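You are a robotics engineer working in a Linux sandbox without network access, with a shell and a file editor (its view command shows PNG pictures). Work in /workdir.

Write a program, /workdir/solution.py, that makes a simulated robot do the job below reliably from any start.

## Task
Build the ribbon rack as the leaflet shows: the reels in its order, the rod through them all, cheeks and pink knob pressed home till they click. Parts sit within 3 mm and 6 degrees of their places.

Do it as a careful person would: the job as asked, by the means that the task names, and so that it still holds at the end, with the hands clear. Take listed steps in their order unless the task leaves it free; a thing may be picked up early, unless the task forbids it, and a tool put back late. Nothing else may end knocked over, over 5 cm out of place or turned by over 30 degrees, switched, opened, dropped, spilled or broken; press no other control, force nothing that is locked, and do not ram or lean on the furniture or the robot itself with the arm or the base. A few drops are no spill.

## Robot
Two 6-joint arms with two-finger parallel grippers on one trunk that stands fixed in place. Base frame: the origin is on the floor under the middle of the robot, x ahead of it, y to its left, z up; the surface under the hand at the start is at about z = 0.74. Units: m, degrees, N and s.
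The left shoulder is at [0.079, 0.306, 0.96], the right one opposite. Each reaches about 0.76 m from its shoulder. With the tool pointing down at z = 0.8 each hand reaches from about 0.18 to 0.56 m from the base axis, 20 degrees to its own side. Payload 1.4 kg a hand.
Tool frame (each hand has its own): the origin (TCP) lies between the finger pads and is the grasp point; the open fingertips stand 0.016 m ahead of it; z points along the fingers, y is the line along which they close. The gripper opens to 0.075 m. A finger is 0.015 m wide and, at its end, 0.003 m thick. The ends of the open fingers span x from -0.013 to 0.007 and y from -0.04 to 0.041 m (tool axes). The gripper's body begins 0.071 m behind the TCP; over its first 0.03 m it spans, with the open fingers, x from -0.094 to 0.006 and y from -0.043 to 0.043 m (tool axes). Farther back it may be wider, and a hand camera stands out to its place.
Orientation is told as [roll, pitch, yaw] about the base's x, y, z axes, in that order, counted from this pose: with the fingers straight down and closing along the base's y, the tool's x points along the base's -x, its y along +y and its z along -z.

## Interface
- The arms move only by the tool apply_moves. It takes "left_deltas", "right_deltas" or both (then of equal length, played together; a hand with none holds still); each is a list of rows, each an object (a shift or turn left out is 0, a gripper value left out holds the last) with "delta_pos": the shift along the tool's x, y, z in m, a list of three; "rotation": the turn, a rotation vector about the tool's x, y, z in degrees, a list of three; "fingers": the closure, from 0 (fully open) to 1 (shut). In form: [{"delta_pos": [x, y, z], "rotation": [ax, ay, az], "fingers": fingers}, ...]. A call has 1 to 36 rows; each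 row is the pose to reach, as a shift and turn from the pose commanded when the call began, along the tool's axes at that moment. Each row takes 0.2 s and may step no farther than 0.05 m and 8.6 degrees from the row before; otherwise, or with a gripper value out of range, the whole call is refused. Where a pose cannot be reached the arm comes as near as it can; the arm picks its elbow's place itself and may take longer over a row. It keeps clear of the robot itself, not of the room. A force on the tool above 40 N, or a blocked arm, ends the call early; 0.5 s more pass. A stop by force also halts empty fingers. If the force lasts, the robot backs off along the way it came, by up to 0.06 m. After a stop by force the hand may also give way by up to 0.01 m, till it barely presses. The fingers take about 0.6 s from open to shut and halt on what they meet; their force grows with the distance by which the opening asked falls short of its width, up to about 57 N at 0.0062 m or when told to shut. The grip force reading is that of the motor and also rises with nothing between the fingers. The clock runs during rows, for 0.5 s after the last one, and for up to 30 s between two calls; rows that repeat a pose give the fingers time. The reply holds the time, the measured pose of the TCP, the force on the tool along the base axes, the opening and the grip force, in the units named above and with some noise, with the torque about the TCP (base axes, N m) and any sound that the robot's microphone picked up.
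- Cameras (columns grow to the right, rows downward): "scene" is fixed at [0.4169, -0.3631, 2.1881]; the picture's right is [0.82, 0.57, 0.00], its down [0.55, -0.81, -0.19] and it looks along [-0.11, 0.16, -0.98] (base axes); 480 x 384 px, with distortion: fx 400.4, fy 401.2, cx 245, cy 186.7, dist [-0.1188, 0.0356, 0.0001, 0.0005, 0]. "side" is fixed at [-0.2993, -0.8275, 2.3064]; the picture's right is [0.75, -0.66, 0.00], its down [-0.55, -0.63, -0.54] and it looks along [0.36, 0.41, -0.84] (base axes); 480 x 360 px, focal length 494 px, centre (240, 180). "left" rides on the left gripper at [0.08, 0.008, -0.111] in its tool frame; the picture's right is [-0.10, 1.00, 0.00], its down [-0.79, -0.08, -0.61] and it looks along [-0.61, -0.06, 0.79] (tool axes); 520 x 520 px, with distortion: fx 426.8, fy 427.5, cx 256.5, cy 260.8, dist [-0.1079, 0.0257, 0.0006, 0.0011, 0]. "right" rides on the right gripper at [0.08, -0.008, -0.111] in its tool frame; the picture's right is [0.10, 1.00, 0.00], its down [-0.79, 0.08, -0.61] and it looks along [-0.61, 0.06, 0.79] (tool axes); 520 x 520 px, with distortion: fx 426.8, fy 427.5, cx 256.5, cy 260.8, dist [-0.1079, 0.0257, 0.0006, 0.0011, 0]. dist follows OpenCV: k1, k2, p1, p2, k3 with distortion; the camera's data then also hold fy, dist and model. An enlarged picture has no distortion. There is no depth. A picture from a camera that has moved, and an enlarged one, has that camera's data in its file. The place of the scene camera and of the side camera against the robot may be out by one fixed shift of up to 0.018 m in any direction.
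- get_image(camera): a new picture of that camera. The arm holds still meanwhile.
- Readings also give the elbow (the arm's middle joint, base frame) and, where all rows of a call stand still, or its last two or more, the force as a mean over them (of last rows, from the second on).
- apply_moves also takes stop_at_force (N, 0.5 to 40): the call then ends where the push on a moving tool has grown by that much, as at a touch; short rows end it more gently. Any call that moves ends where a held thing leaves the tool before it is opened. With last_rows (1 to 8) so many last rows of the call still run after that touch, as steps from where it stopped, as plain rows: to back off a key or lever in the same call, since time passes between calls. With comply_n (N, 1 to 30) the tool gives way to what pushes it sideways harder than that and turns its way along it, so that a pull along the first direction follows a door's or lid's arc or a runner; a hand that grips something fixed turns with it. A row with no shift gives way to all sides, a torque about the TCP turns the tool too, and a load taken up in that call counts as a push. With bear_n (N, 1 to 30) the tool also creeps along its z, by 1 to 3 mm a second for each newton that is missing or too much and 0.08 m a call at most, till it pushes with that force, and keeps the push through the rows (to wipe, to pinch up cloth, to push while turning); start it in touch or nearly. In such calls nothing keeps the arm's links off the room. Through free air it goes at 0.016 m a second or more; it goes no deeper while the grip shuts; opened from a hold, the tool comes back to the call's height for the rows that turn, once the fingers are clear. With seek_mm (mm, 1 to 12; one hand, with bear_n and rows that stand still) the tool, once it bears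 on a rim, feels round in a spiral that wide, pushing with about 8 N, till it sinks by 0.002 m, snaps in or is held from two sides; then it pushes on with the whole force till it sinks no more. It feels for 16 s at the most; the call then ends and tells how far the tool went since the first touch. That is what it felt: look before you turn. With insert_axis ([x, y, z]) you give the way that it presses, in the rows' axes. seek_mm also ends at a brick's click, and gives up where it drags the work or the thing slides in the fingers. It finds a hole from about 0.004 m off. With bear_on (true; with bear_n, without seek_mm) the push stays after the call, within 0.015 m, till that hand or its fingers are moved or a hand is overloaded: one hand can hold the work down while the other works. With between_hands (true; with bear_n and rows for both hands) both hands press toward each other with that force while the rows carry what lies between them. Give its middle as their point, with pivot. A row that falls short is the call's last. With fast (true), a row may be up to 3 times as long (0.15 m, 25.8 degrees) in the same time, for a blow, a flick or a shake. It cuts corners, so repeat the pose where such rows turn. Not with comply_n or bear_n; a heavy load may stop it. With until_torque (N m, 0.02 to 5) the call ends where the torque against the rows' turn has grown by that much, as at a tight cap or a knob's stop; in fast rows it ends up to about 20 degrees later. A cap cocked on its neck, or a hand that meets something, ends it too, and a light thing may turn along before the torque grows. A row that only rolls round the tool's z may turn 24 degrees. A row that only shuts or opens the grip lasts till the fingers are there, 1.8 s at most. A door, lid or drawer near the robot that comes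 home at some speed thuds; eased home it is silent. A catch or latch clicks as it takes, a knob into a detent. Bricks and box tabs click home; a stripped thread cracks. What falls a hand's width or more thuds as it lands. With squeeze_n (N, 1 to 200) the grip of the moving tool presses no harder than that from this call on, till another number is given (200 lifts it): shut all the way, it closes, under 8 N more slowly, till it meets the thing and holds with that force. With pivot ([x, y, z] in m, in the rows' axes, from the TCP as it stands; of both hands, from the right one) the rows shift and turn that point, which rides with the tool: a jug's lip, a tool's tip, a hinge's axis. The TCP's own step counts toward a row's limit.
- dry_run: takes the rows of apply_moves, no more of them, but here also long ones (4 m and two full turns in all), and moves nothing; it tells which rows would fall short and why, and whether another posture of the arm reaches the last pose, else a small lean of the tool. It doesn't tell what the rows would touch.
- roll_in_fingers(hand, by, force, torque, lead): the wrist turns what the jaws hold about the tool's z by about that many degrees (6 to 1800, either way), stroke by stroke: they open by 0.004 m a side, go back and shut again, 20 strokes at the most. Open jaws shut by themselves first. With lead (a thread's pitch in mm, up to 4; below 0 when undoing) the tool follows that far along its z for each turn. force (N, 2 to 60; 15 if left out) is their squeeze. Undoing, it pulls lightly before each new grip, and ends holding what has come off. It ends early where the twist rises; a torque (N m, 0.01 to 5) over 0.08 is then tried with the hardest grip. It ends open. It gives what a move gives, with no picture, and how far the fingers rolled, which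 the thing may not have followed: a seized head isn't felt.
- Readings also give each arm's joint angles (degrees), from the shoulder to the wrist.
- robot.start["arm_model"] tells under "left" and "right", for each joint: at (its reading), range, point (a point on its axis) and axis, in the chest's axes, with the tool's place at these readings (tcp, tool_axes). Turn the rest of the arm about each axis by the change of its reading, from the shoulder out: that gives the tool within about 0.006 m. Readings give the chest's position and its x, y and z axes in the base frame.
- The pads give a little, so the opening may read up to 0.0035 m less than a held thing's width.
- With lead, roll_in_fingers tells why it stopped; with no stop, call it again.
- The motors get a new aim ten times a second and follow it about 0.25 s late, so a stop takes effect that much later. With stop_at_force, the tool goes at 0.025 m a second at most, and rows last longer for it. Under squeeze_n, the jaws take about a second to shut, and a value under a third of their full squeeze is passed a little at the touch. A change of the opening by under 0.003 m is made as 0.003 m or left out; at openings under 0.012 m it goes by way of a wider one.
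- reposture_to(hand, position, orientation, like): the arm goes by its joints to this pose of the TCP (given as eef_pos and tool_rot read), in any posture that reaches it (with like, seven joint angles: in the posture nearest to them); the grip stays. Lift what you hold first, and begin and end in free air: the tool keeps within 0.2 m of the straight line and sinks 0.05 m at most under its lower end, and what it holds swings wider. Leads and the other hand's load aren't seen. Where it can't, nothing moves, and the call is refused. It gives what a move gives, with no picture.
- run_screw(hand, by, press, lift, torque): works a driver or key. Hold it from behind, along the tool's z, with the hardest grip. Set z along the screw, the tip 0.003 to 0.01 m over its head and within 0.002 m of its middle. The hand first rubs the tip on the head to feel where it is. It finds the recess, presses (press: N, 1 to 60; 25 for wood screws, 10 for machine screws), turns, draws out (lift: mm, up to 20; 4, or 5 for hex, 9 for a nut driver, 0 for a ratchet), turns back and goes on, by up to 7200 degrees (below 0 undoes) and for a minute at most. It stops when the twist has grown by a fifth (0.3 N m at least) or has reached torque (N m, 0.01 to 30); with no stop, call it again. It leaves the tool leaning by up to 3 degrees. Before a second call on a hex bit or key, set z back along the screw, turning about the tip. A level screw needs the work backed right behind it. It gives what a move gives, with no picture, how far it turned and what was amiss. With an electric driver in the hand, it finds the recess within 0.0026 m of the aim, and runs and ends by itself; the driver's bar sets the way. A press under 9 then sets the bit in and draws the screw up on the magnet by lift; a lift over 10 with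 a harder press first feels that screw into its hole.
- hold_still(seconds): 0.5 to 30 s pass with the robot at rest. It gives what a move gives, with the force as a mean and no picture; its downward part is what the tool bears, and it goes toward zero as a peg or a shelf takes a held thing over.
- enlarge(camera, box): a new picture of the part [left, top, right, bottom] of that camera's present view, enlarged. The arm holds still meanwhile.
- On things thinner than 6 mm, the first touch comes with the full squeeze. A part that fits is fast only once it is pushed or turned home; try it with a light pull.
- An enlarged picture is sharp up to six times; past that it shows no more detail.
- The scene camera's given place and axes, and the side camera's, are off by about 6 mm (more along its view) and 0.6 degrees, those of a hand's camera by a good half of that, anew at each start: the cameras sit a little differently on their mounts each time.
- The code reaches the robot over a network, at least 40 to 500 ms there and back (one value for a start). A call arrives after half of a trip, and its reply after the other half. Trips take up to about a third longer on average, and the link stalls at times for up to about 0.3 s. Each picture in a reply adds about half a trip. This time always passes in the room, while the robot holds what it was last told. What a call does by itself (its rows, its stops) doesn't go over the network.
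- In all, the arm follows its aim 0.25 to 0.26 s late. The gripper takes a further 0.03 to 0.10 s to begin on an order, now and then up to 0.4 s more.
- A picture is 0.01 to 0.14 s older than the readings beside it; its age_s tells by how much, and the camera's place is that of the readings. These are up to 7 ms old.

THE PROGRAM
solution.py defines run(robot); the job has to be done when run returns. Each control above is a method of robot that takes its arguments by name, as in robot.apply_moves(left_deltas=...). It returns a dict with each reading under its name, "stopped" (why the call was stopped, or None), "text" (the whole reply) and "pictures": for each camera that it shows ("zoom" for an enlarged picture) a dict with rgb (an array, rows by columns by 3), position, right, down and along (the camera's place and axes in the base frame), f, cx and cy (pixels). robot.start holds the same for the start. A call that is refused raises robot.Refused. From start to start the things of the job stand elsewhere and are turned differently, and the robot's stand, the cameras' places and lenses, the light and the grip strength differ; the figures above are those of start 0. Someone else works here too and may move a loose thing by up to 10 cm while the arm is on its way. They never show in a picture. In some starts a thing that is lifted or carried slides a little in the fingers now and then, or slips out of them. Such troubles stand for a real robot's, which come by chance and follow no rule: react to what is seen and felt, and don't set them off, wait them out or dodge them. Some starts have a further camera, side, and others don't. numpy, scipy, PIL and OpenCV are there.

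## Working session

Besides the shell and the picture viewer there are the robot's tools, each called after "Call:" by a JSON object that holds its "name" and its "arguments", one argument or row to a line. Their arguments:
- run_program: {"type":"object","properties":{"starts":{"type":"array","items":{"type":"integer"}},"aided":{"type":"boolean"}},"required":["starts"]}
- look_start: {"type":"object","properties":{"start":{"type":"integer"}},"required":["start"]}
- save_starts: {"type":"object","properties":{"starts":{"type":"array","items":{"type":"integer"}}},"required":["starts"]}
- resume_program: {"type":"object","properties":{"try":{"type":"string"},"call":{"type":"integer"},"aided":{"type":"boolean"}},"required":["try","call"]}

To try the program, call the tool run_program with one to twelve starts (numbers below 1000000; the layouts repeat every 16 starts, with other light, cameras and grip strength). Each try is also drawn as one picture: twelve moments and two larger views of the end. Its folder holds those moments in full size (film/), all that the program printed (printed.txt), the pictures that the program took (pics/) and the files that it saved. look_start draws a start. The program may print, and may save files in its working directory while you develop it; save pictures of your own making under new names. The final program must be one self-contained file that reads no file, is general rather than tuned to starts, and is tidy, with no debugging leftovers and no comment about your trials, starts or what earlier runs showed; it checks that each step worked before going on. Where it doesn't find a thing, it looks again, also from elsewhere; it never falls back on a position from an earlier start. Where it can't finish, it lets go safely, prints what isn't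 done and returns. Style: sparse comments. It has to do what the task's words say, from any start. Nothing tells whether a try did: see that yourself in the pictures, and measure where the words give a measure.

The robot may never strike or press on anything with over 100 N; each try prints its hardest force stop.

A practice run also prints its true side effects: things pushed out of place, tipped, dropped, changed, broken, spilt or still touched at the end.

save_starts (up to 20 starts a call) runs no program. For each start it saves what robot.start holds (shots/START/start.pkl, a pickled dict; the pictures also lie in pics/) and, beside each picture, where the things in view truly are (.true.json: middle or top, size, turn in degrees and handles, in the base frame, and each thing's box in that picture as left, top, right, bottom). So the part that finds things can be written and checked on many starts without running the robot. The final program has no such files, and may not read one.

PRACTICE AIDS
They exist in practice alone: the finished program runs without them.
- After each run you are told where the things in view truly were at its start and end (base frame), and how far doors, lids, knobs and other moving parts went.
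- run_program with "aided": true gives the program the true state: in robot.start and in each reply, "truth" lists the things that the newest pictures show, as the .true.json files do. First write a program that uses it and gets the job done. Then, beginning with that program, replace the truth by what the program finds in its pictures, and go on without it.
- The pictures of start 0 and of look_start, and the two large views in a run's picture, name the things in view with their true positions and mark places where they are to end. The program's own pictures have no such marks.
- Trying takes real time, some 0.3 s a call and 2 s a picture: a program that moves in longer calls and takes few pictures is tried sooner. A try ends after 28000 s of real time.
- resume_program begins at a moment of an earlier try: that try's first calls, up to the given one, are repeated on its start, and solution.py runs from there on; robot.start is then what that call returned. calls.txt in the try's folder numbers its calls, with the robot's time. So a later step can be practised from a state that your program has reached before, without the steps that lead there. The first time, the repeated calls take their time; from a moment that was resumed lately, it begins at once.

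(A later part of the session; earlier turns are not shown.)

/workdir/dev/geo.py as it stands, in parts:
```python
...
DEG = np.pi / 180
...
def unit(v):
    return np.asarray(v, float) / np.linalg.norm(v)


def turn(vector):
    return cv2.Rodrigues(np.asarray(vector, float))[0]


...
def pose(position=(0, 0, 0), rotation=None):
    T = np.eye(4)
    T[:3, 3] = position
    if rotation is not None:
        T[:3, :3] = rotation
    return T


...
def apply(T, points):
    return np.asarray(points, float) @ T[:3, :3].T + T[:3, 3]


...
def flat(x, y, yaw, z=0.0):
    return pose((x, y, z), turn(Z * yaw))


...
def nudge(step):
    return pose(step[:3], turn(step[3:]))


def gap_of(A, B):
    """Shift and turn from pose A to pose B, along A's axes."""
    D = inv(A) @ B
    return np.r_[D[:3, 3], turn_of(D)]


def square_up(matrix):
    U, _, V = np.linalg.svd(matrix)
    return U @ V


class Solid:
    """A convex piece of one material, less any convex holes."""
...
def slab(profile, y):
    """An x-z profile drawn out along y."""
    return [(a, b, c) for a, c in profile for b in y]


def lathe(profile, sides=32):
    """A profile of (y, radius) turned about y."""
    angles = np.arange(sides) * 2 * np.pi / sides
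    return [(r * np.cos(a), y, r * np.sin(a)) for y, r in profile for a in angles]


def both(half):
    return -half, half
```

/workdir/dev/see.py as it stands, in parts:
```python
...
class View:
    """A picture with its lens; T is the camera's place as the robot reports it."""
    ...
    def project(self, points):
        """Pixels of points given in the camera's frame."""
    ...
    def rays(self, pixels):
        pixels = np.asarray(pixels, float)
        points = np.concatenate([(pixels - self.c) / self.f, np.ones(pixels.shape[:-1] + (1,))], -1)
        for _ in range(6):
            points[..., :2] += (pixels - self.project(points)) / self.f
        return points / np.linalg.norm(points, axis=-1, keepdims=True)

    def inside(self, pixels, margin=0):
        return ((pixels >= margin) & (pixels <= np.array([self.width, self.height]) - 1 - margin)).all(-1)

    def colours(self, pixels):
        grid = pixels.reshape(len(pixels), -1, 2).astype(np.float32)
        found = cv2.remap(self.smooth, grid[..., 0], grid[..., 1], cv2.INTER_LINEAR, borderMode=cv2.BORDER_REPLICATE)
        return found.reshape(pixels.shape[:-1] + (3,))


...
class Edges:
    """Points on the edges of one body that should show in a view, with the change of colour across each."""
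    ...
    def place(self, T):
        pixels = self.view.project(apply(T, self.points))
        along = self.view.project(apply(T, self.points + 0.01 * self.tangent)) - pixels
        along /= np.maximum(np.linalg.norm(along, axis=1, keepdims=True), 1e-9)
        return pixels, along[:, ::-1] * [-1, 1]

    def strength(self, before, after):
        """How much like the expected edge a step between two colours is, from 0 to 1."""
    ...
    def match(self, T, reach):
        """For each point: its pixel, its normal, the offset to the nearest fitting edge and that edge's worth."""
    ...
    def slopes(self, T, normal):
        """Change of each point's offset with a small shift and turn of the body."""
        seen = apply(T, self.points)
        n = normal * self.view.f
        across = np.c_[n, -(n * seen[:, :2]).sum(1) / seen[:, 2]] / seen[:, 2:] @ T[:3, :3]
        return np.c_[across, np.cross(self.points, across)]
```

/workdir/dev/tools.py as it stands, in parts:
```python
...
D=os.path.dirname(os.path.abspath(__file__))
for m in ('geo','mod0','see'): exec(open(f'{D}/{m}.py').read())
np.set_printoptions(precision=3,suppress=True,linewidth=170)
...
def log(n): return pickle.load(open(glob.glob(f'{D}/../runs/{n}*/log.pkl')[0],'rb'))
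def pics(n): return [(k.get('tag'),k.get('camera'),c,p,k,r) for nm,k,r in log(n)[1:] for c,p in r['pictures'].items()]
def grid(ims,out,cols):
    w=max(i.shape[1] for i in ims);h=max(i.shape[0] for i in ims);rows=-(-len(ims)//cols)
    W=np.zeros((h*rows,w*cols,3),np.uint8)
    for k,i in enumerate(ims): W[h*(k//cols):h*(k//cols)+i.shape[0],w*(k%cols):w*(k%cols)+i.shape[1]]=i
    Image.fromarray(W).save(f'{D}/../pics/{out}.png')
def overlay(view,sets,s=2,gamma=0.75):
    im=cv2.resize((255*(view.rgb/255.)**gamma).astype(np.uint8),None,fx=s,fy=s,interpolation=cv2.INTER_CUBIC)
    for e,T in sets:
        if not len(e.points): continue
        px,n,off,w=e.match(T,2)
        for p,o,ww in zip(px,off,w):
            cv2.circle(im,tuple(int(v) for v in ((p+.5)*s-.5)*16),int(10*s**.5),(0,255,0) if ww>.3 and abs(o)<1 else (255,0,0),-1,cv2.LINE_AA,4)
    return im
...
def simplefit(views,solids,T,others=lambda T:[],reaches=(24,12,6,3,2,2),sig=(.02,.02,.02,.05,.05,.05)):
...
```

View /workdir/pics/m.png

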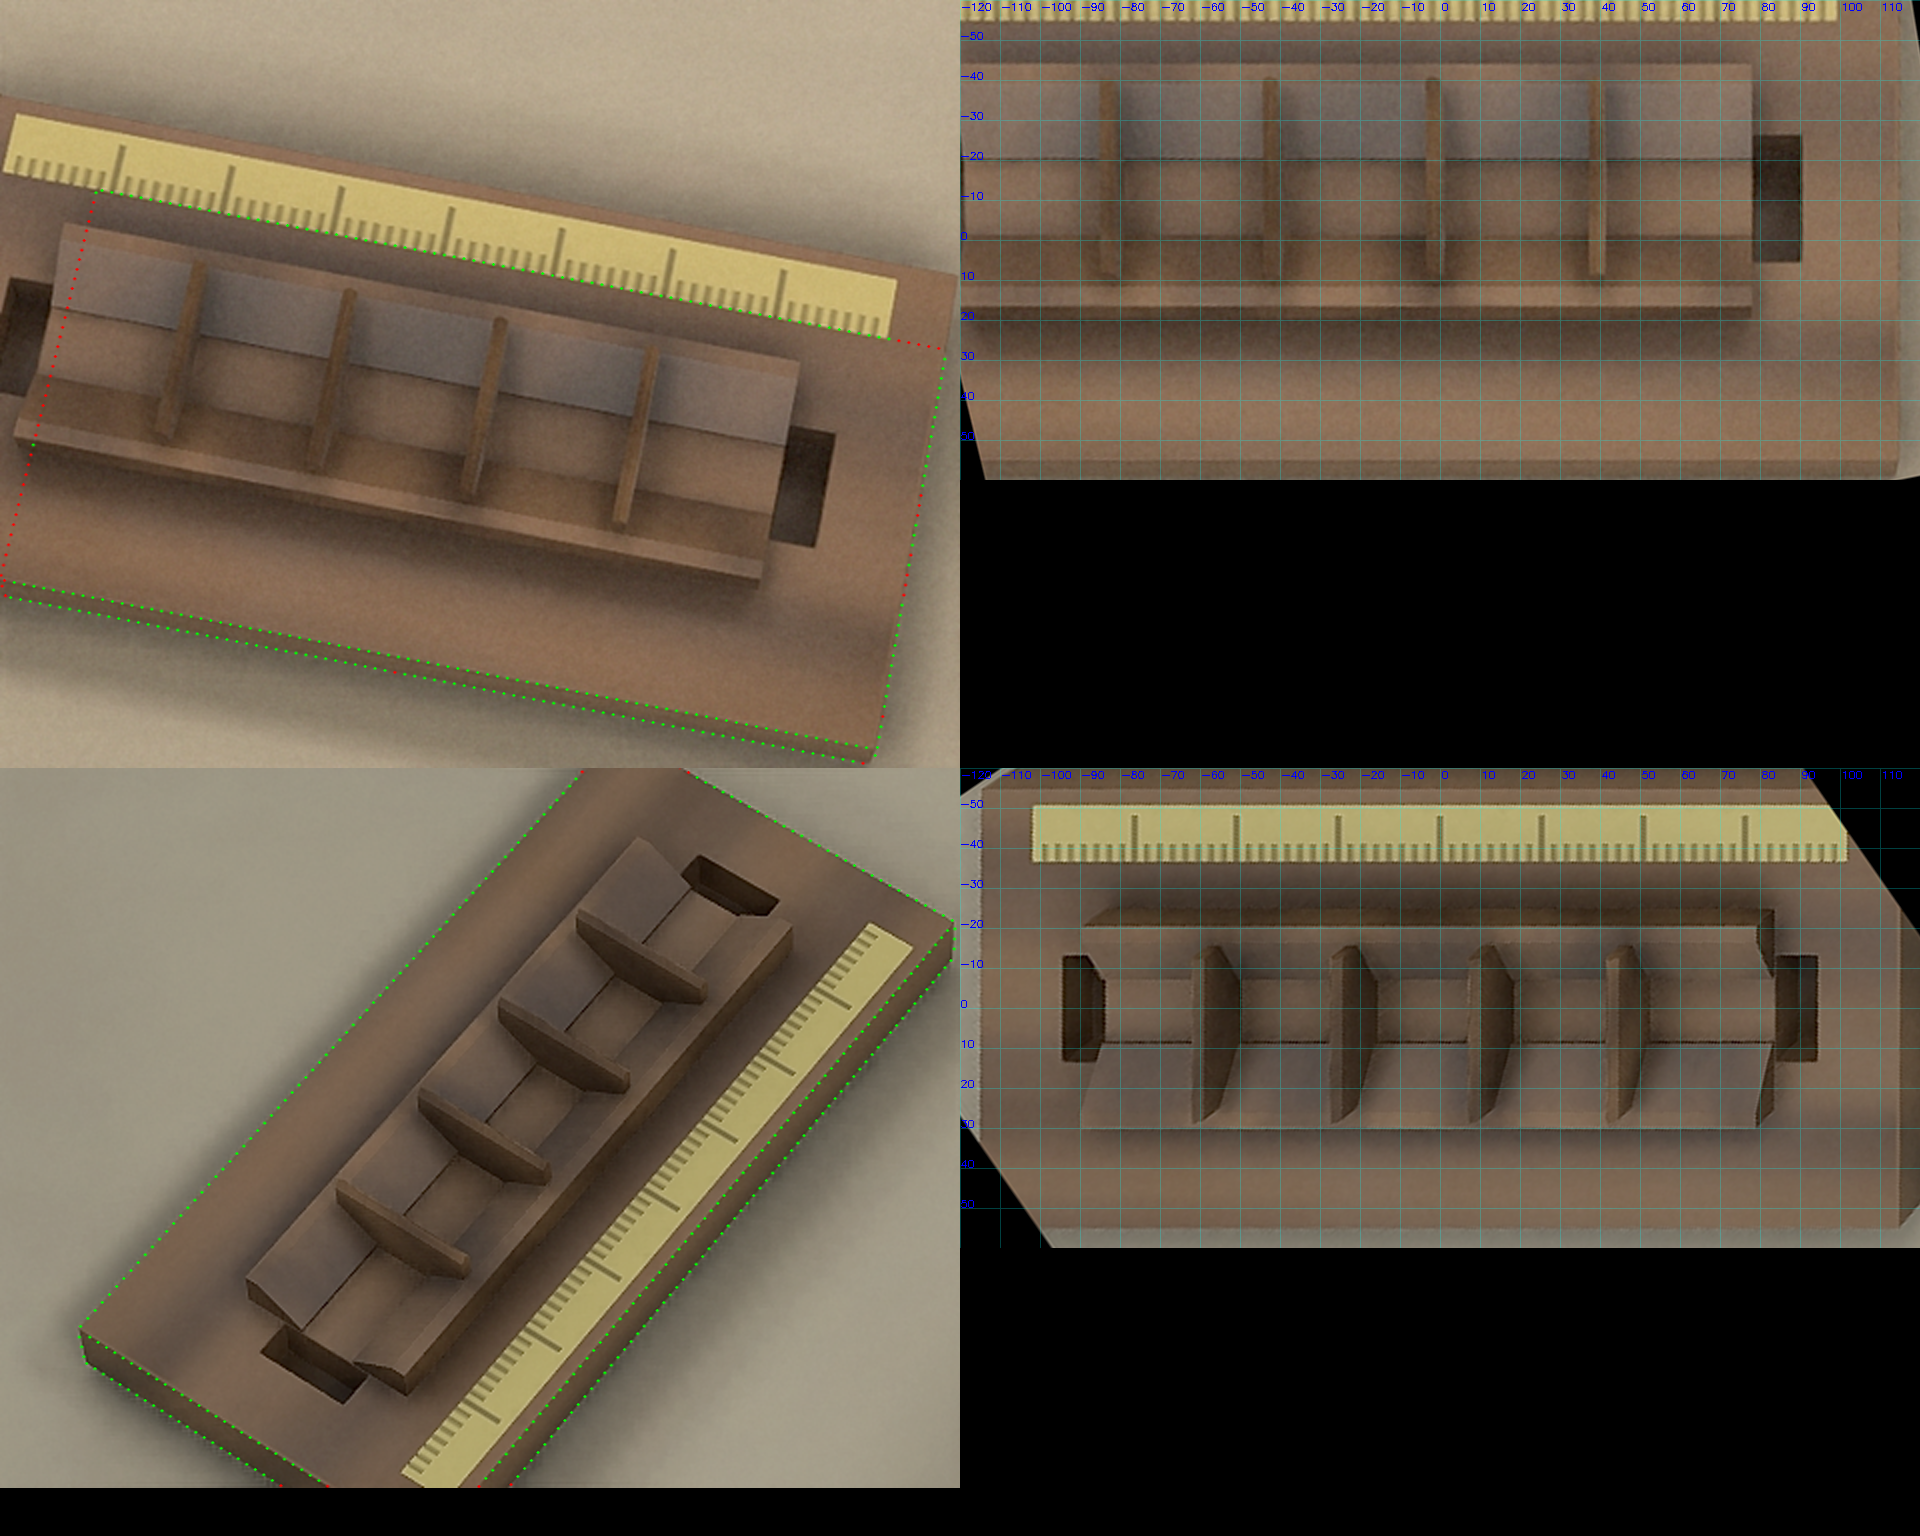

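```bash
cd /workdir/dev && cat > par.py <<'E'
from tools import *
from scipy.spatial import cKDTree
from types import SimpleNamespace as NS
PAR=dict(ph=16,rx0=-50.5,rx1=-36.5,ry=102,sy0=83.6,sy1=94.4,sx=13.3,wi=8,wt=21,wo=25,wh=29,wy=83,pitch=33.6,dt=1.5,dx=22,dh=39,
 bh=8,felt=130,hx=60,hw=27,hl=75,hh=24,cy=50,ct=5,cw=24,ch=50,cz=26,chr=6,
 rodx=-90,rodz=34,rodr=5,tip0=-110,tip1=-98,tipr=2.5,h0=96,h1=117,hr=12,hc0=1.5,hc1=3,
 restw=11,restt=4,resth=29,ry0=-75,ry1=60,
 kx=-12,ky=-60,kz=24,kr=12,kl=12,kc=3,kcr=9.5,khr=5.5,cradx=14,crady=15,cradh=14,
 R=26,W=15,fw=2,rr=25,ro=21,ri=12,rb=8,rz=35,fx=24,fy0=16,fy1=19,fh=28,ex0=22,ex1=26,ey=15,eh=20)
if os.path.exists(D+'/par.json'): PAR.update(json.load(open(D+'/par.json')))
def mv(pts,o): return np.array(pts,float)+o
def base_m(p):
    slots=[Solid(box(both(p.sx),(s*p.sy0,s*p.sy1),(2,p.ph+.001)),'walnut') for s in(-1,1)]
    return [Solid(box(both(55),both(115),(0,p.ph)),'walnut',slots),Solid(box((p.rx0,p.rx1),both(p.ry),(p.ph,p.ph+.2)),'ruler')]+\
      [Solid(slab([(s*p.wi,p.ph),(s*p.wt,p.wh),(s*p.wo,p.wh),(s*p.wo,p.ph)],both(p.wy)),'walnut') for s in(-1,1)]+\
      [Solid(box(both(p.dx),(k*p.pitch-p.dt,k*p.pitch+p.dt),(p.ph,p.dh)),'walnut') for k in(-1.5,-.5,.5,1.5)]
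def cheek_m(p,o):
    arc=[(p.cw*np.cos(a),p.cz+(p.ch-p.cz)*np.sin(a)) for a in np.linspace(0,np.pi,13)]
    return [Solid(mv(slab(arc+[(-p.cw,0),(p.cw,0)],both(p.ct)),o),'pine',[Solid(mv(lathe([(-p.ct-.001,p.chr),(p.ct+.001,p.chr)]),np.array(o)+[0,0,p.cz]),'pine')])]
def board_m(p): return [Solid(box(both(135),both(135),(0,p.bh)),'pine'),Solid(box(both(p.felt),both(p.felt),(p.bh,p.bh+.3)),'felt')]
def frame_m(p):
    o=[p.rodx,0,p.rodz];k=[p.kx,p.ky,p.kz]
    return board_m(p)+[Solid(box((p.hx-p.hw,p.hx+p.hw),both(p.hl),(p.bh,p.hh)),'walnut')]+cheek_m(p,[p.hx,p.cy,p.hh])+cheek_m(p,[p.hx,-p.cy,p.hh])+\
      [Solid(mv(lathe([(p.tip0,p.tipr),(p.tip1,p.rodr),(p.h0,p.rodr)]),o),'pine'),Solid(mv(lathe([(p.h0,p.hr-p.hc0),(p.h0+p.hc0,p.hr),(p.h1-p.hc1,p.hr),(p.h1,p.hr-p.hc1)]),o),'pine')]+\
      [Solid(box((p.rodx-p.restw,p.rodx+p.restw),(y-p.restt,y+p.restt),(p.bh,p.resth)),'walnut') for y in(p.ry0,p.ry1)]+\
      [Solid(mv(lathe([(-p.kl,p.kcr),(p.kc-p.kl,p.kr),(p.kl-p.kc,p.kr),(p.kl,p.kcr)]),k),'pink',[Solid(mv(lathe([(-5,p.khr),(p.kl+.001,p.khr)]),k),'pink')]),
       Solid(mv(box(both(p.cradx),both(p.crady),(p.bh,p.cradh)),[p.kx,p.ky,0]),'walnut')]
SPOTS={'red':(60,-75),'purple':(60,0),'green':(60,75),'yellow':(-60,-40),'blue':(-60,40)}
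def reel_m(p,c,o):
    def L(y0,y1,r,m,hole=None): return Solid(mv(lathe([(y0,r),(y1,r)]),o),m,[] if hole is None else [Solid(mv(lathe([(min(y0,y1)-.001,hole),(max(y0,y1)+.001,hole)]),o),m)])
    return [L(p.fw-p.W,p.W-p.fw,p.rr,c,p.rb)]+[q for s in(-1,1) for q in (L(s*(p.W-p.fw),s*p.W,p.R,'card',p.rb),L(s*p.W,s*(p.W+.1),p.ro,c,p.ri))]
def reels_m(p):
    S=board_m(p)
    for c,(x,y) in SPOTS.items():
        S+=reel_m(p,c,[x,y,p.rz])
        for s in(-1,1):
            S+=[Solid(mv(box(both(p.fx),(s*p.fy0,s*p.fy1),(p.bh,p.fh)),[x,y,0]),'walnut'),Solid(mv(box((s*p.ex0,s*p.ex1),both(p.ey),(p.bh,p.eh)),[x,y,0]),'walnut')]
    return S
def verts(S): return np.concatenate([q.points for s in S for q in [s,*s.holes]])
def paramfit(model,obs,names,reaches=(6,4,3,2,2),others=lambda v,T:[],sig=3):
    # obs: list of [views,T]
    for reach in reaches:
        S=model(NS(**PAR));V=verts(S)
        dV=np.array([(verts(model(NS(**dict(PAR,**{n:PAR[n]+.05}))))-V)/.05 for n in names])
        allq=[q for s in S for q in [s,*s.holes]];EI=[];o=0
        for q in allq:
            EI.append(cKDTree(q.points).query(q.ends)[1]+o);o+=len(q.points)
        EI=np.concatenate(EI);A=V[EI[:,0]];Tn=V[EI[:,1]]-A;tree=cKDTree(Tn)
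        n=len(names);N=n+6*len(obs);H=np.eye(N)*1e-6;g=np.zeros(N);H[:n,:n]+=np.eye(n)/sig**2;rs=[]
        for i,(views,T) in enumerate(obs):
            for v in views:
                e=Edges(v,S,T,[(TABLE,T)]+others(v,T),T[:3,2],4)
                if not len(e.points): continue
                px,nn,off,w=e.match(T,reach);J=e.slopes(T,nn)
                dP=np.zeros((len(px),n,3))
                for k,c in enumerate(tree.query_ball_point(e.tangent,1e-9)):
                    c=np.array(c);f=((e.points[k]-A[c])*Tn[c]).sum(1)/(Tn[c]**2).sum(1)
                    j=np.linalg.norm(A[c]+np.clip(f,0,1)[:,None]*Tn[c]-e.points[k],axis=1).argmin()
                    dP[k]=dV[:,EI[c[j],0]]*(1-f[j])+dV[:,EI[c[j],1]]*f[j]
                Jf=np.zeros((len(px),N));Jf[:,:n]=(dP*J[:,None,:3]).sum(2);Jf[:,n+6*i:n+6*i+6]=J
                rs.append(off[w>.3])
                w=w*e.weight/(1+(off/(.35*reach))**2)/(.35*reach)**2
                H+=Jf.T@(Jf*w[:,None]);g+=Jf.T@(w*off)
            H[n+6*i:n+6*i+6,n+6*i:n+6*i+6]+=np.diag(1/np.array([.02]*3+[.02]*3)**2)
        d=np.linalg.solve(H,g)
        for k,m in enumerate(names): PAR[m]+=d[k]
        for i,o in enumerate(obs): o[1]=o[1]@nudge(d[n+6*i:n+6*i+6])
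    sd=np.sqrt(np.diag(np.linalg.inv(H)))
    print('mad',np.median(np.abs(np.concatenate(rs))),' '.join(f'{m}={PAR[m]:.2f}({sd[k]:.2f})' for k,m in enumerate(names)))
def savepar(): json.dump(PAR,open(D+'/par.json','w'))
def shiftsearch(v,S,T,rng=60,others=[]):
    e=Edges(v,S,T,[(TABLE,T)]+others,T[:3,2],7)
    px,n=e.place(T);sh=np.mgrid[-rng:rng+1:3,-rng:rng+1:3].reshape(2,-1).T
    best=[]
    for c in np.array_split(sh,len(sh)//200+1):
        q=px[:,None]+c
        best.append((e.strength(v.colours(q-3*n[:,None]),v.colours(q+3*n[:,None]))*v.inside(q)*(e.weight*np.where(e.vague,.3,1))[:,None]).sum(0))
    s=sh[np.concatenate(best).argmax()];m=px[v.inside(px)].mean(0);a,b=v.rays([m,m+s])
    return pose(rotation=turn(np.cross(a,b)))@T
E
cat > t4.py <<'E'
from par import *
obs=[]
for run,B,sel in (('005',flat(0.385,0.003,-4*DEG,0.74),[3,9,12,14,16,18,30]),('006',flat(0.47,-0.057,-1*DEG,0.74),[18,19]),('002',None,[])):
    if B is None: continue
    P=pics(run)
    for i,(t,cam,c,p,k,r) in enumerate(P):
        if t in('ribbon rack base','base') and (run=='005' and (c!='zoom' or cam in('scene','side')) or run=='006' and cam=='right' and c!='zoom'):
            v=View(p);T=inv(v.T)@B;S=base_m(NS(**PAR));vs=[v]+([View(P[i+1][3])] if run=='006' else [])
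            T=shiftsearch(v,S,T)
            T,E=simplefit([v],S,T,reaches=(12,6,3,2))
            print(run,i,cam,c,gap_of(inv(v.T)@B,T))
            obs.append([vs,T])
paramfit(base_m,obs,'ph rx0 rx1 ry sy0 sy1 sx wi wt wo wh wy pitch dt dx dh'.split())
savepar();S=base_m(NS(**PAR))
grid([overlay(v,[(Edges(v,S,T,[(TABLE,T)],T[:3,2]),T)],s=1) for vs,T in obs for v in vs],'m',3)
E
python3 t4.py
```

```text
005 1 scene zoom [ 0.007 -0.015  0.004 -0.031  0.017  0.015]
005 6 side zoom [-0.009 -0.009  0.006 -0.007 -0.008  0.005]
005 10 left left [-0.011  0.029  0.004  0.077  0.05   0.031]
005 12 left left [-0.003  0.02  -0.003  0.053  0.047  0.027]
005 14 left left [ 0.005  0.02  -0.011  0.101  0.056  0.041]
005 16 left left [ 0.004  0.02  -0.013  0.034  0.086  0.059]
005 28 right right [-0.002 -0.008  0.007 -0.035  0.029  0.018]
006 18 right right [-0.002  0.003  0.013  0.033  0.004 -0.026]
mad 0.23171359300613403 ph=16.92(0.05) rx0=-51.04(0.02) rx1=-36.92(0.02) ry=101.51(0.04) sy0=83.77(0.08) sy1=94.29(0.06) sx=13.34(0.04) wi=7.73(0.04) wt=20.97(0.03) wo=25.23(0.03) wh=27.76(0.08) wy=83.43(0.05) pitch=33.87(0.03) dt=1.60(0.04) dx=20.04(0.04) dh=39.38(0.10)
```

View /workdir/pics/m.png

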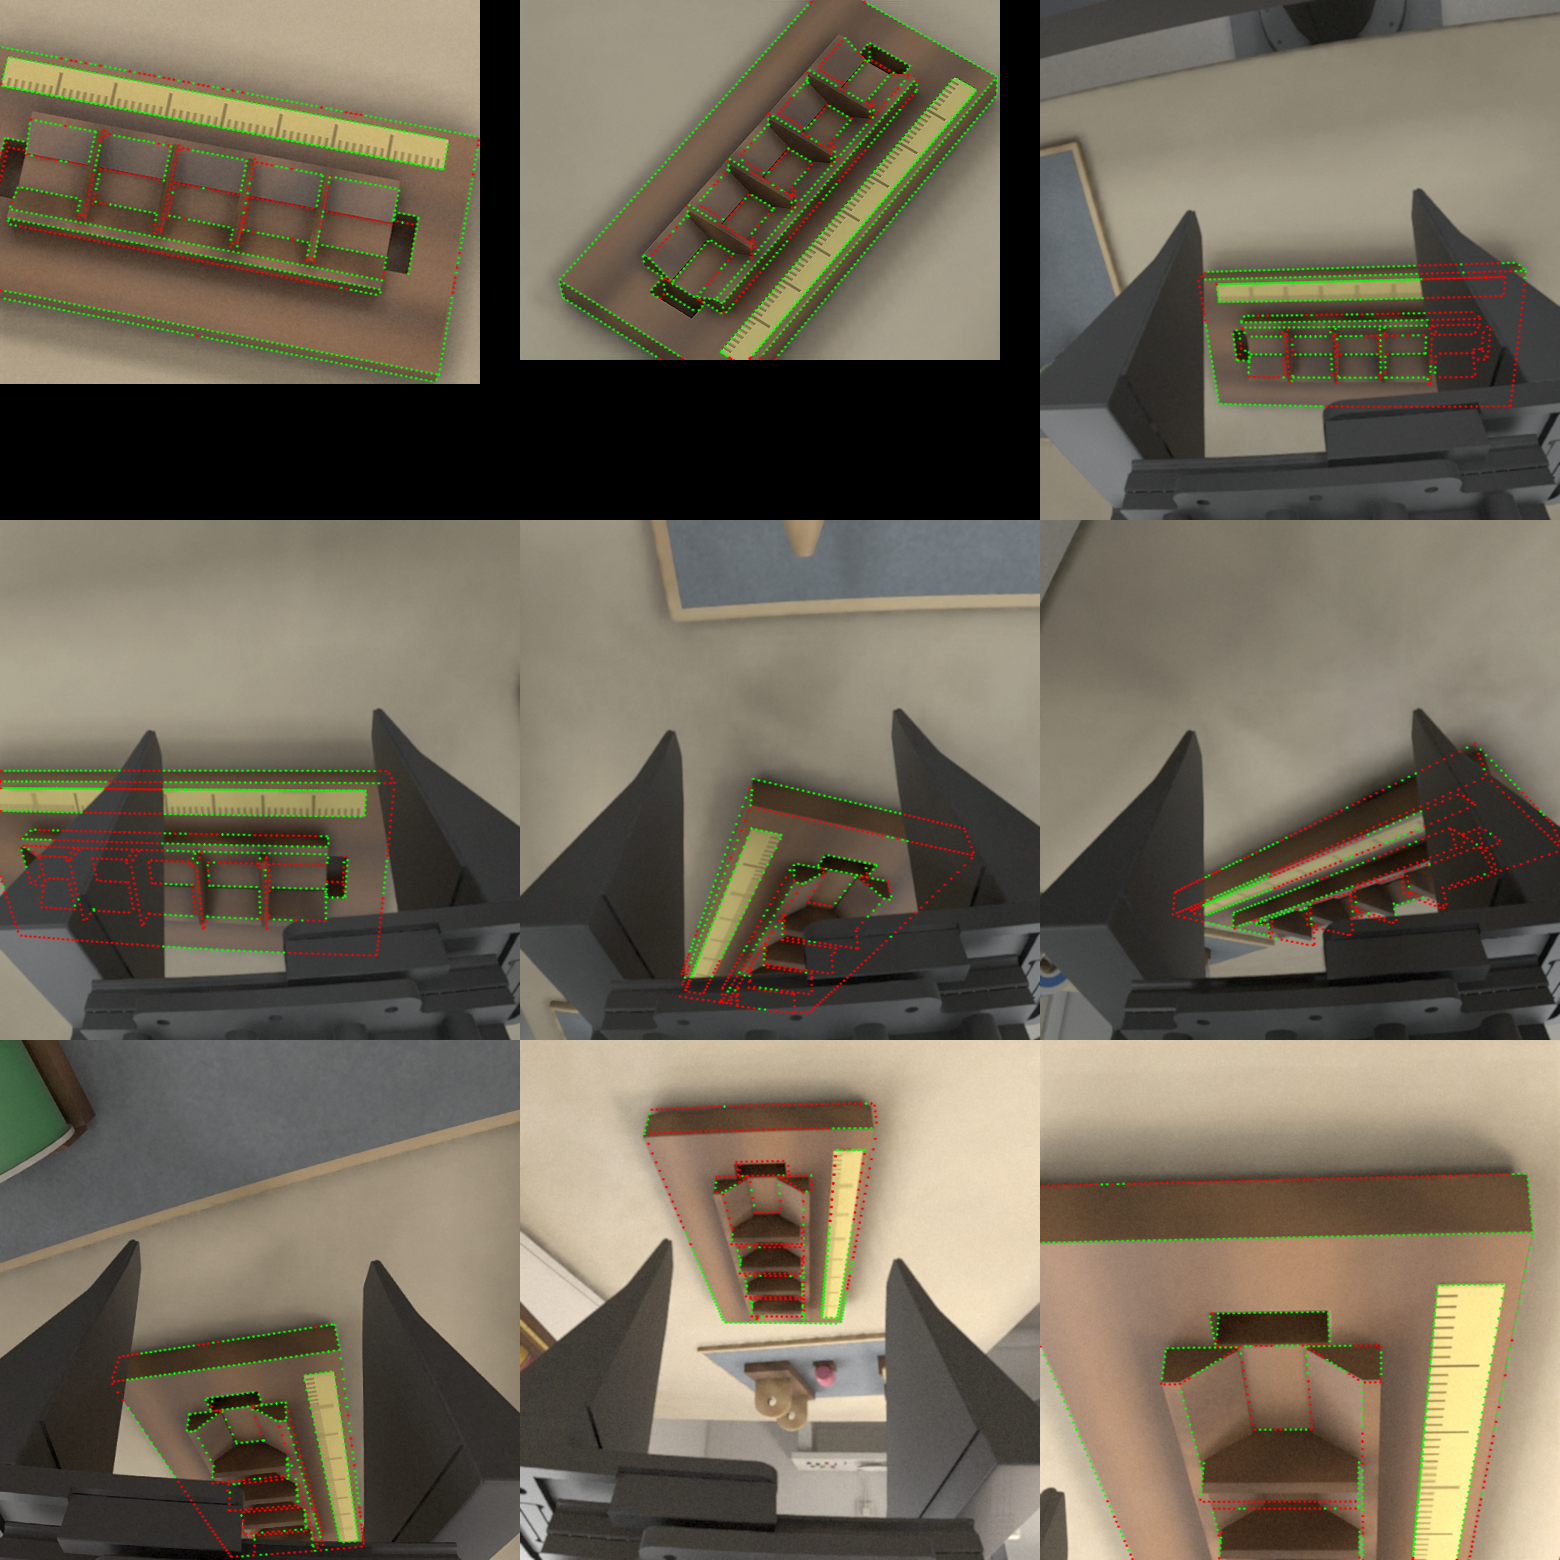

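```bash
cd /workdir/dev && cat > t5.py <<'E'
from tools import *
for run in('005','006'):
  P=pics(run);last={}
  for i,(t,cam,c,p,k,r) in enumerate(P):
    if c!='zoom': last[cam]=p;continue
    a=View(last[cam]);z=View(p)
    g=np.stack(np.meshgrid(np.arange(z.width),np.arange(z.height)),-1)
    m=a.project(z.rays(g)).astype(np.float32)
    w=cv2.remap(a.rgb,m[...,0],m[...,1],cv2.INTER_CUBIC)
    A=cv2.cvtColor(w,cv2.COLOR_RGB2GRAY).astype(np.float32);B=cv2.GaussianBlur(cv2.cvtColor(z.rgb,cv2.COLOR_RGB2GRAY).astype(np.float32),(0,0),1.5)
    try:
        cc,M=cv2.findTransformECC(A,B,np.eye(2,3,dtype=np.float32),cv2.MOTION_AFFINE)
        c0=np.array([z.width/2,z.height/2,1])
        print(run,i,cam,round(cc,3),'zoom',round(z.f[0]/a.f[0],2),'shift(px of plain)',((M@c0-c0[:2])*a.f[0]/z.f[0]).round(2),(M[:,:2]-np.eye(2)).ravel().round(4),'dpose',(gap_of(a.T,z.T)*1000).round(1),last[cam]['age_s'])
    except Exception as e: print('fail')
E
python3 t5.py
```

```text
005 1 scene 0.986 zoom 5.98 shift(px of plain) [0.04 0.  ] [ 0.003 -0.002  0.001  0.003] dpose [0. 0. 0. 0. 0. 0.] 0.069
005 2 scene 0.989 zoom 7.03 shift(px of plain) [-0.02 -0.01] [ 0.001 -0.002  0.004 -0.009] dpose [0. 0. 0. 0. 0. 0.] 0.069
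005 3 scene 0.977 zoom 5.79 shift(px of plain) [-0.18 -0.05] [ 0.002 -0.003 -0.003 -0.007] dpose [0. 0. 0. 0. 0. 0.] 0.069
005 4 scene 0.926 zoom 7.2 shift(px of plain) [-0.07  0.02] [ 0.002  0.004  0.002 -0.002] dpose [0. 0. 0. 0. 0. 0.] 0.069
005 6 side 0.978 zoom 5.62 shift(px of plain) [-0.3 -0. ] [0.012 0.007 0.003 0.006] dpose [0. 0. 0. 0. 0. 0.] 0.073
005 7 side 0.984 zoom 6.92 shift(px of plain) [-0.02  0.02] [-0.006 -0.001  0.002 -0.005] dpose [0. 0. 0. 0. 0. 0.] 0.073
005 8 side 0.989 zoom 5.62 shift(px of plain) [ 0.03 -0.01] [-0.002  0.003  0.    -0.006] dpose [0. 0. 0. 0. 0. 0.] 0.073
005 9 side 0.947 zoom 7.06 shift(px of plain) [0.01 0.02] [ 0.001  0.001 -0.001 -0.001] dpose [0. 0. 0. 0. 0. 0.] 0.073
005 11 left 0.988 zoom 2.28 shift(px of plain) [-0.22  4.38] [-0.002  0.004  0.024 -0.013] dpose [ 0.  -0.1 -0.9  4.7  3.8 -1.2] 0.043
005 13 left 0.995 zoom 2.28 shift(px of plain) [-0.2   0.91] [ 0.001  0.003 -0.004 -0.043] dpose [ 0.4  0.1  1.1 -5.6 -4.1  1.5] 0.055
005 15 left 0.983 zoom 2.28 shift(px of plain) [-2.85 -1.15] [ 0.004  0.037 -0.014  0.008] dpose [ 1.8 -0.3  0.  -2.3 -4.5  9.5] 0.052
005 17 left 0.992 zoom 2.28 shift(px of plain) [ 0.15 -0.26] [ 0.001 -0.002 -0.003 -0.002] dpose [ 0.3 -0.1  0.4 -0.6  3.4  0.1] 0.038
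005 19 left 0.982 zoom 2.28 shift(px of plain) [3.35 5.63] [-0.011 -0.007  0.002 -0.013] dpose [-0.4 -0.2 -1.3  7.8 -4.2 -1.5] 0.035
005 21 left 0.991 zoom 2.28 shift(px of plain) [ 0.99 -1.32] [-0.007  0.007 -0.007  0.002] dpose [ 0.7 -0.1  0.2 -2.2 -5.7  4.3] 0.049
005 23 left 0.989 zoom 2.28 shift(px of plain) [ 0.27 -1.23] [ 0.005  0.    -0.01  -0.01 ] dpose [-0.7  0.2  0.1 -0.4  3.3 -2.5] 0.026
005 25 left 0.988 zoom 2.28 shift(px of plain) [0.7  0.68] [-0.001 -0.008  0.006 -0.002] dpose [-0.9 -0.5 -0.2  1.3  5.  -6.4] 0.022
005 27 left 0.991 zoom 2.28 shift(px of plain) [0.53 1.89] [ 0.002  0.    -0.004 -0.006] dpose [ 0.3 -0.1 -0.3  1.8 -1.5  1.9] 0.046
005 29 right 0.996 zoom 2.28 shift(px of plain) [ 0.56 -0.24] [-0.002 -0.004  0.003 -0.006] dpose [-0.3 -0.1  0.1 -0.1  1.6 -2.3] 0.024
005 31 right 0.991 zoom 2.28 shift(px of plain) [-0.41  0.26] [-0.001  0.003 -0.002 -0.002] dpose [ 0.2 -0.1 -0.   0.2 -0.9  1.2] 0.031
005 33 right 0.993 zoom 2.28 shift(px of plain) [-0.07  0.93] [-0.003 -0.007  0.006 -0.001] dpose [-0.8 -0.   0.   1.1  5.3 -5.1] 0.038
006 1 left 0.995 zoom 2.25 shift(px of plain) [ 0.08 -0.15] [-0.002 -0.     0.001  0.001] dpose [-0.1 -0.  -0.  -0.   0.3 -0.4] 0.042
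006 3 left 0.979 zoom 2.25 shift(px of plain) [ 0.4  -4.03] [-0.001  0.003 -0.     0.014] dpose [ 0.3  0.4  0.9 -4.  -2.9  1.7] 0.049
006 5 left 0.989 zoom 2.25 shift(px of plain) [-2.3 -2.7] [ 0.005  0.016 -0.008  0.007] dpose [ 1.4 -0.3  0.4 -3.5 -4.3  7.1] 0.03
006 7 left 0.99 zoom 2.25 shift(px of plain) [-2.27 -6.72] [ 0.01   0.031 -0.018  0.018] dpose [ 1.9  0.1  0.8 -8.2 -7.5  9.8] 0.04
006 9 left 0.985 zoom 2.25 shift(px of plain) [-4.61  1.57] [ 0.013  0.003  0.004 -0.004] dpose [-0.6 -0.1 -0.2  1.5 12.4 -1.9] 0.032
006 11 left 0.991 zoom 2.25 shift(px of plain) [ 5.08 -2.71] [-0.017 -0.021  0.002  0.009] dpose [-1.  -0.6  1.  -4.3 -6.3 -3.7] 0.022
006 13 left 0.988 zoom 2.25 shift(px of plain) [-5.17  1.89] [-0.004  0.014 -0.003 -0.005] dpose [ 1.1 -0.  -0.4  2.8  3.4  4.2] 0.033
006 15 left 0.995 zoom 2.25 shift(px of plain) [-0.05  0.66] [ 0.003 -0.005  0.001 -0.008] dpose [-0.5  0.3 -0.   1.1  3.7 -3.2] 0.055
006 17 left 0.998 zoom 2.25 shift(px of plain) [-0.02  0.23] [-0.002  0.002 -0.001 -0.003] dpose [ 0.2  0.  -0.3  0.7 -0.6  0.5] 0.03
006 19 right 0.995 zoom 2.25 shift(px of plain) [ 2.38 -2.05] [ 0.002 -0.021  0.009  0.011] dpose [-1.4 -0.3  0.5 -2.7  4.2 -7. ] 0.045
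006 21 right 0.992 zoom 2.25 shift(px of plain) [-0.52  2.88] [-0.006  0.003  0.001 -0.011] dpose [ 0.1 -0.2 -0.8  3.8 -3.8  3. ] 0.044
006 23 right 0.983 zoom 2.25 shift(px of plain) [-1.19 -2.63] [ 0.002 -0.003 -0.006  0.007] dpose [-0.5 -0.3  0.3 -3.3  7.7 -4.4] 0.033
```

```bash
cd /workdir/dev && cat > kin.py <<'E'


# ---------------------------------------------------------------- the arm's geometry

JOINTS = [0, 1, 3, 4, 5, 6]
DOWNWARD = np.diag([-1.0, 1.0, -1.0])


class Chain:
    def __init__(self, model, chest):
        self.rest = np.radians(model['at'])[JOINTS]
        self.limits = np.radians(model['range'])[JOINTS]
        self.points = apply(chest, np.array(model['point'])[JOINTS])
        self.axes = np.array([chest[:3, :3] @ unit(model['axis'][j]) for j in JOINTS])
        self.tool = chest @ pose(model['tcp'], square_up(np.array(model['tool_axes']).T))

    def frames(self, q):
        R, t, axes, points = np.eye(3), np.zeros(3), np.empty((6, 3)), np.empty((6, 3))
        for j in range(6):
            axes[j], points[j] = R @ self.axes[j], R @ self.points[j] + t
            R = R @ turn(self.axes[j] * (q[j] - self.rest[j]))
            t = points[j] - R @ self.points[j]
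        return pose(t, R) @ self.tool, axes, points

    def forward(self, q):
        return self.frames(q)[0]

    def jacobian(self, q):
        T, axes, points = self.frames(q)
        return T, np.vstack([np.cross(axes, T[:3, 3] - points).T, axes.T])

    def solve(self, goal, q):
        """Joint angles near q that reach the goal, or None."""
        for _ in range(40):
            T, J = self.jacobian(q)
            miss = np.r_[goal[:3, 3] - T[:3, 3], 0.2 * cv2.Rodrigues(goal[:3, :3] @ T[:3, :3].T)[0].ravel()]
            if miss @ miss < 1e-11:
                return q
            J[3:] *= 0.2
            step = J.T @ np.linalg.solve(J @ J.T + 2e-5 * np.eye(6), miss)
            ahead = np.clip(q + step * min(1, 0.5 / np.abs(step).max()), *self.limits.T)
            if np.abs(ahead - q).max() < 1e-6:
                break
            q = ahead
        return None
E
cat > rec.py <<'E'
import pickle
def rpy(a): return Rotation.from_euler('xyz',a,degrees=True).as_matrix()@DOWNWARD
class Rec:
    def __init__(s,robot):
        st=robot.start
        s.r=robot;s.log=[('start',{},st)];s.state=st
        s.ch={h:Chain(st['arm_model'][h],pose(st['chest position'])) for h in('left','right')}
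        s.q={h:s.read(h) for h in s.ch}
    def read(s,h):
        q=np.radians(s.state[h+'_joint angles'])[JOINTS]
        a=s.ch[h].solve(pose(s.state[h+'_eef_pos'],rpy(s.state[h+'_tool_rot'])),q)
        return q if a is None else a
    def call(s,name,tag=None,**k):
        r=getattr(s.r,name)(**k)
        if 'left_eef_pos' in r: s.state=r
        s.log.append((name,dict(k,tag=tag,cmd=dict(s.q),read={h:s.read(h) for h in s.q},state={a:b for a,b in s.state.items() if a!='pictures'}),r))
        ex=[l for l in r['text'].split('\n') if not l.startswith(('left_','right_','chest','time_s','taken')) and 'allow' not in l and 'times' not in l]
        if ex: print(len(s.log)-1,tag,ex)
        return r
    def save(s): pickle.dump(s.log,open('log.pkl','wb'))
    def play(s,paths,fingers=None,tag=None,**k):
        a={}
        for h,Q in paths.items():
            T0=s.ch[h].forward(s.q[h]);a[h+'_deltas']=[]
            for q in Q:
                d=gap_of(T0,s.ch[h].forward(q))
                a[h+'_deltas'].append(dict(delta_pos=d[:3].tolist(),rotation=np.degrees(d[3:]).tolist(),**({} if fingers is None else {'fingers':fingers})))
            s.q[h]=Q[-1]
        return s.call('apply_moves',tag=tag,**a,**k)
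    def ik(s,h,T,m=3):
        q=s.ch[h].solve(T,s.q[h])
        if q is None or np.min([q-s.ch[h].limits[:,0],s.ch[h].limits[:,1]-q])<m*DEG or q[2]<22*DEG: return None
        return q
    def goto(s,tg,hold=2,**k):
        Q={h:(s.ik(h,T) if np.ndim(T)==2 else T) for h,T in tg.items()}
        if any(q is None for q in Q.values()): print('unreachable',k.get('tag'));return None
        for n in range(1,60):
            P={h:np.linspace(s.q[h],q,n+1) for h,q in Q.items()}
            ok=True
            for h,p in P.items():
                F=[s.ch[h].forward(q) for q in p]
                for a,b in zip(F,F[1:]):
                    d=gap_of(a,b);ok&=np.linalg.norm(d[:3])<.04 and np.linalg.norm(d[3:])<7.5*DEG
            if ok: break
        return s.play({h:list(p[1:])+[p[-1]]*hold for h,p in P.items()},**k)
    def pic(s,cam,tag=None): return s.call('get_image',tag=tag,camera=cam)['pictures'][cam]
    def zoom(s,cam,box,tag=None): return s.call('enlarge',tag=tag,camera=cam,box=[int(b) for b in box])['pictures']['zoom']
def lookpose(P,R,d):
    cam=np.array([0.08,0,-0.111]);al=np.array([-0.61,0,0.79])
    return pose(np.array(P)-R@(cam+al*d+np.array([0.79,0,0.61])*d*0.3),R)
E
cat > e2.py <<'E'
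def run(robot):
    r=Rec(robot)
    T={}
    for t in robot.start['truth']: T.setdefault(t['name'],t)
    def look(h,P,ang,d,tag,zoom=False):
        G=lookpose(P,rpy(ang),d)
        while G[2,3]<0.855:
            d+=0.01;G=lookpose(P,rpy(ang),d)
        if r.goto({h:G},hold=4,tag=tag) is None: return
        r.pic(h,tag)
        if zoom: r.zoom(h,[146,10,366,230],tag)
    try:
        r.goto({'left':pose([0.25,0.55,0.95],rpy([0,0,30])),'right':pose([0.25,-0.55,0.95],rpy([0,0,-30]))})
        B=np.array(T['ribbon rack base']['centre'])
        look('left',B,[0,-5,-10],0.26,'base')
        q0=r.q['left'].copy()
        for k in [.5,1,1.5,2,2.5,3,2.5,2,1.5,1,.5,0,-.5,-1,-1.5,-2,-1.5,-1,-.5,0,.5,1]:
            r.play({'left':[q0+k*DEG*np.array([.7,-.7,.7,1.5,1.5,1.5])]*4},tag='sweep');r.pic('left','sweep')
        for off,ang,d in (([0,0.08,0],[0,0,0],0.18),([0,0.08,0],[0,-15,-70],0.2),([0,0.08,0],[0,-45,-85],0.2),([0,0,0],[0,-35,-20],0.27),([0,-.06,0],[-20,-25,-20],0.2),([0,0,0],[0,-10,-50],0.3),([0,0.05,0],[20,-20,20],0.2)):
            look('left',B+off,ang,d,'base',True)
        for n,ang,d in (('rack cheek',[0,-35,-70],0.2),('end knob',[0,-35,-70],0.2),('end knob',[0,-10,15],0.2),('rack rod',[0,0,15],0.26),('rack cheek',[0,-25,0],0.2),('end knob',[0,-25,50],0.2)):
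            look('left',T[n]['centre'],ang,d,'frame',True)
        for f in (0,.25,.5,.75,1):
            r.play({'left':[r.q['left']]*4},fingers=f);r.pic('left','fingers')
        r.goto({'left':pose([0.25,0.55,0.95],rpy([0,0,30]))})
        for off,ang,d in (([0,-0.08,0],[0,-30,80],0.2),([0,0,0],[0,-20,20],0.25),([0,0,0],[0,-20,60],0.25)):
            look('right',B+off,ang,d,'base',True)
        for n,ang,d in (('purple ribbon reel',[0,0,0],0.24),('red ribbon reel',[0,-30,70],0.2),('blue ribbon reel',[0,-20,-30],0.2),('blue ribbon reel',[0,-10,60],0.2)):
            look('right',T[n]['centre'],ang,d,'reels',True)
    finally: r.save()
E
cat geo.py kin.py rec.py e2.py > ../solution.py
```

```text
(no output)
```

Call:
{"name": "run_program", "arguments": {
  "starts": [6],
  "aided": true
}}

```text
start 6: the program ran to its end; ended at 123 s after 113 calls; force stops 0; side effects: none; picture: runs/007_start6/film.png
truly, at the start (base frame, m): ribbon rack base middle [0.473, 0.003, 0.759], turned -79.0 degrees; red ribbon reel middle [0.468, -0.371, 0.775], turned -4.0 degrees; yellow ribbon reel middle [0.351, -0.328, 0.775], turned -4.0 degrees; green ribbon reel middle [0.479, -0.222, 0.775], turned -3.0 degrees; blue ribbon reel middle [0.357, -0.248, 0.775], turned -4.0 degrees; purple ribbon reel middle [0.473, -0.296, 0.775], turned -4.0 degrees; rack rod middle [0.317, 0.354, 0.774], turned -4.0 degrees; rack cheek middle [0.47, 0.391, 0.782], turned -94.0 degrees; rack cheek middle [0.464, 0.291, 0.782], turned -94.0 degrees; end knob middle [0.391, 0.286, 0.764], turned -4.0 degrees; ribbon rack frame parts board middle [0.407, 0.345, 0.756], turned -94.0 degrees; ribbon rack reel parts board middle [0.414, -0.292, 0.754], turned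 -94.0 degrees
truly, at the end (base frame, m): ribbon rack base middle [0.473, 0.003, 0.759], turned -79.0 degrees; red ribbon reel middle [0.468, -0.371, 0.775], turned -4.0 degrees; yellow ribbon reel middle [0.351, -0.328, 0.775], turned -4.0 degrees; green ribbon reel middle [0.479, -0.222, 0.775], turned -3.0 degrees; blue ribbon reel middle [0.357, -0.248, 0.775], turned -4.0 degrees; purple ribbon reel middle [0.473, -0.296, 0.775], turned -4.0 degrees; rack rod middle [0.317, 0.354, 0.774], turned -4.0 degrees; rack cheek middle [0.47, 0.391, 0.782], turned -94.0 degrees; rack cheek middle [0.464, 0.291, 0.782], turned -94.0 degrees; end knob middle [0.391, 0.286, 0.764], turned -4.0 degrees; ribbon rack reel parts board middle [0.414, -0.292, 0.754], turned -94.0 degrees; ribbon rack frame parts board middle [0.407, 0.345, 0.756], turned -94.0 degrees; doll quilt middle [0.641, -0.532, 0.759], its own corners [[0.617, -0.575, 0.741], [0.552, -0.521, 0.741], [0.772, -0.533, 0.741], [0.724, -0.647, 0.741]], 26% lying open
unreachable base
unreachable base
```

```bash
cd /workdir/dev && sed -i "s/for m in ('geo','mod0','see')/for m in ('geo','mod0','see','kin','rec')/" tools.py && cat > t6.py <<'E'
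from par import *
L=log('007');st=L[0][2]
ch={h:Chain(st['arm_model'][h],pose(st['chest position'])) for h in('left','right')}
B=flat(0.473,0.003,11*DEG,0.74);S=base_m(NS(**PAR))
def cam_in_tool(k,h,v): return inv(ch[h].forward(k['read'][h]))@v.T
tau=[];dq=[]
corr=np.eye(4);first=True
for n,k,r in L[1:]:
    if n=='apply_moves':
        for h in ch:
            if h+'_deltas' in k:
                J=ch[h].jacobian(k['read'][h])[1]
                tau.append(J.T@np.r_[r.get(h+'_mean force',r[h+'_contact_force']),r[h+'_ft_torque']]);dq.append(k['cmd'][h]-k['read'][h])
    if n=='get_image' and k['tag'] in('sweep','base'):
        h=k['camera'];v=View(r['pictures'][h]);T=inv(v.T)@B
        if k['tag']=='base': T=shiftsearch(v,S,T,80)
        else: T=corr@T
        T,E=simplefit([v],S,T,reaches=(16,10,6,3,2,2),sig=(.05,.05,.05,.1,.1,.1))
        corr=T@inv(inv(v.T)@B)
        px,nn,off,w=E[0].match(T,2)
        true=B@inv(T)@inv(cam_in_tool(k,h,v))
        q=ch[h].solve(true,k['read'][h])
        print(h[0],k['tag'],'cmd',np.degrees(k['cmd'][h]).round(1),'lag',np.degrees(k['cmd'][h]-k['read'][h]).round(2),'true-read',None if q is None else np.degrees(q-k['read'][h]).round(2),round(((w>.3)&(abs(off)<1)).mean(),2))
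tau=np.array(tau);dq=np.array(dq)
for j in range(6): print(j,np.polyfit(dq[:,j],tau[:,j],1),np.corrcoef(dq[:,j],tau[:,j])[0,1].round(2))
E
python3 t6.py
```

```text
Traceback (most recent call last):
  File "/workdir/dev/t6.py", line 20, in <module>
    px,nn,off,w=E[0].match(T,2)
                ~~~~~~~~~~^^^^^
  File "<string>", line 121, in match
  File "<string>", line 121, in <genexpr>
  File "<string>", line 37, in colours
ValueError: cannot reshape array of size 0 into shape (0,newaxis,2)
```

```bash
cd /workdir/dev && sed -i "s/        px,nn,off,w=E\[0\].match(T,2)/        if not len(E[0].points): print('none');corr=np.eye(4);continue\n        px,nn,off,w=E[0].match(T,2)/" t6.py && python3 t6.py
```

```text
none
none
none
none
none
none
none
none
none
none
none
none
none
none
none
none
none
none
none
none
none
none
l base cmd [25.5 61.7 38.2 80.1 90.  25.5] lag [-0.05  1.15 -0.41  1.02  0.73  0.85] true-read [ 0.31  0.4   0.31 -0.88  0.1  -1.58] 0.52
l base cmd [ 25.2  39.2  78.7  51.3  79.5 -43.8] lag [-0.34 -2.39  1.23 -1.55 -1.24 -0.67] true-read [ 0.35  1.24 -1.02  0.75  1.13 -1.41] 0.76
l base cmd [ -0.   31.7  96.9  46.4  45.2 -83. ] lag [-0.16 -2.19  1.12 -1.62 -1.26 -0.81] true-read [ 0.54  0.66 -0.4   0.02  1.14 -1.11] 0.66
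l base cmd [ 42.9  15.8 116.1  15.3 102.9  19.1] lag [ 0.24 -1.9   1.2  -1.43  1.34  0.75] true-read [ 0.17  0.98 -0.16  0.15  0.92 -1.72] 0.82
l base cmd [32.6 34.1 91.6 25.9 75.7 11.8] lag [-0.13  1.35 -1.07  1.24 -1.24 -0.64] true-read [ 0.41  0.96 -0.68  0.69  1.31 -1.56] 0.67
l base cmd [ 34.2  42.5  56.5  71.5  87.3 -15.5] lag [ 0.62  1.55 -0.7   0.85  1.4  -0.56] true-read [ 0.06  1.11 -0.95  0.63  0.79 -1.36] 0.63
r base cmd [ 15.7  30.6  93.8  41.5  63.2 -61. ] lag [ 0.12  1.31  0.66 -0.99 -0.95 -0.5 ] true-read [-0.54  0.54 -0.2   0.98 -0.46  3.66] 0.72
r base cmd [38.9 35.2 81.2 44.5 96.4 17.9] lag [ 0.24  1.59 -1.53  1.04  1.16  1.  ] true-read [-0.86  0.32  0.64 -0.21 -0.59  3.22] 0.84
r base cmd [ 32.5  36.4  79.2  46.5  80.9 -26.1] lag [-0.31  1.52 -1.41  1.01 -1.15 -0.74] true-read [-0.23  0.36  0.33  0.39 -0.22  3.75] 0.71
0 [-14.401  -0.052] -0.44
1 [14.87   0.133] 0.76
2 [-74.945   0.038] -0.94
3 [-1.842  0.167] -0.04
4 [-0.136  0.003] -0.03
5 [-3.56   0.021] -0.37
```

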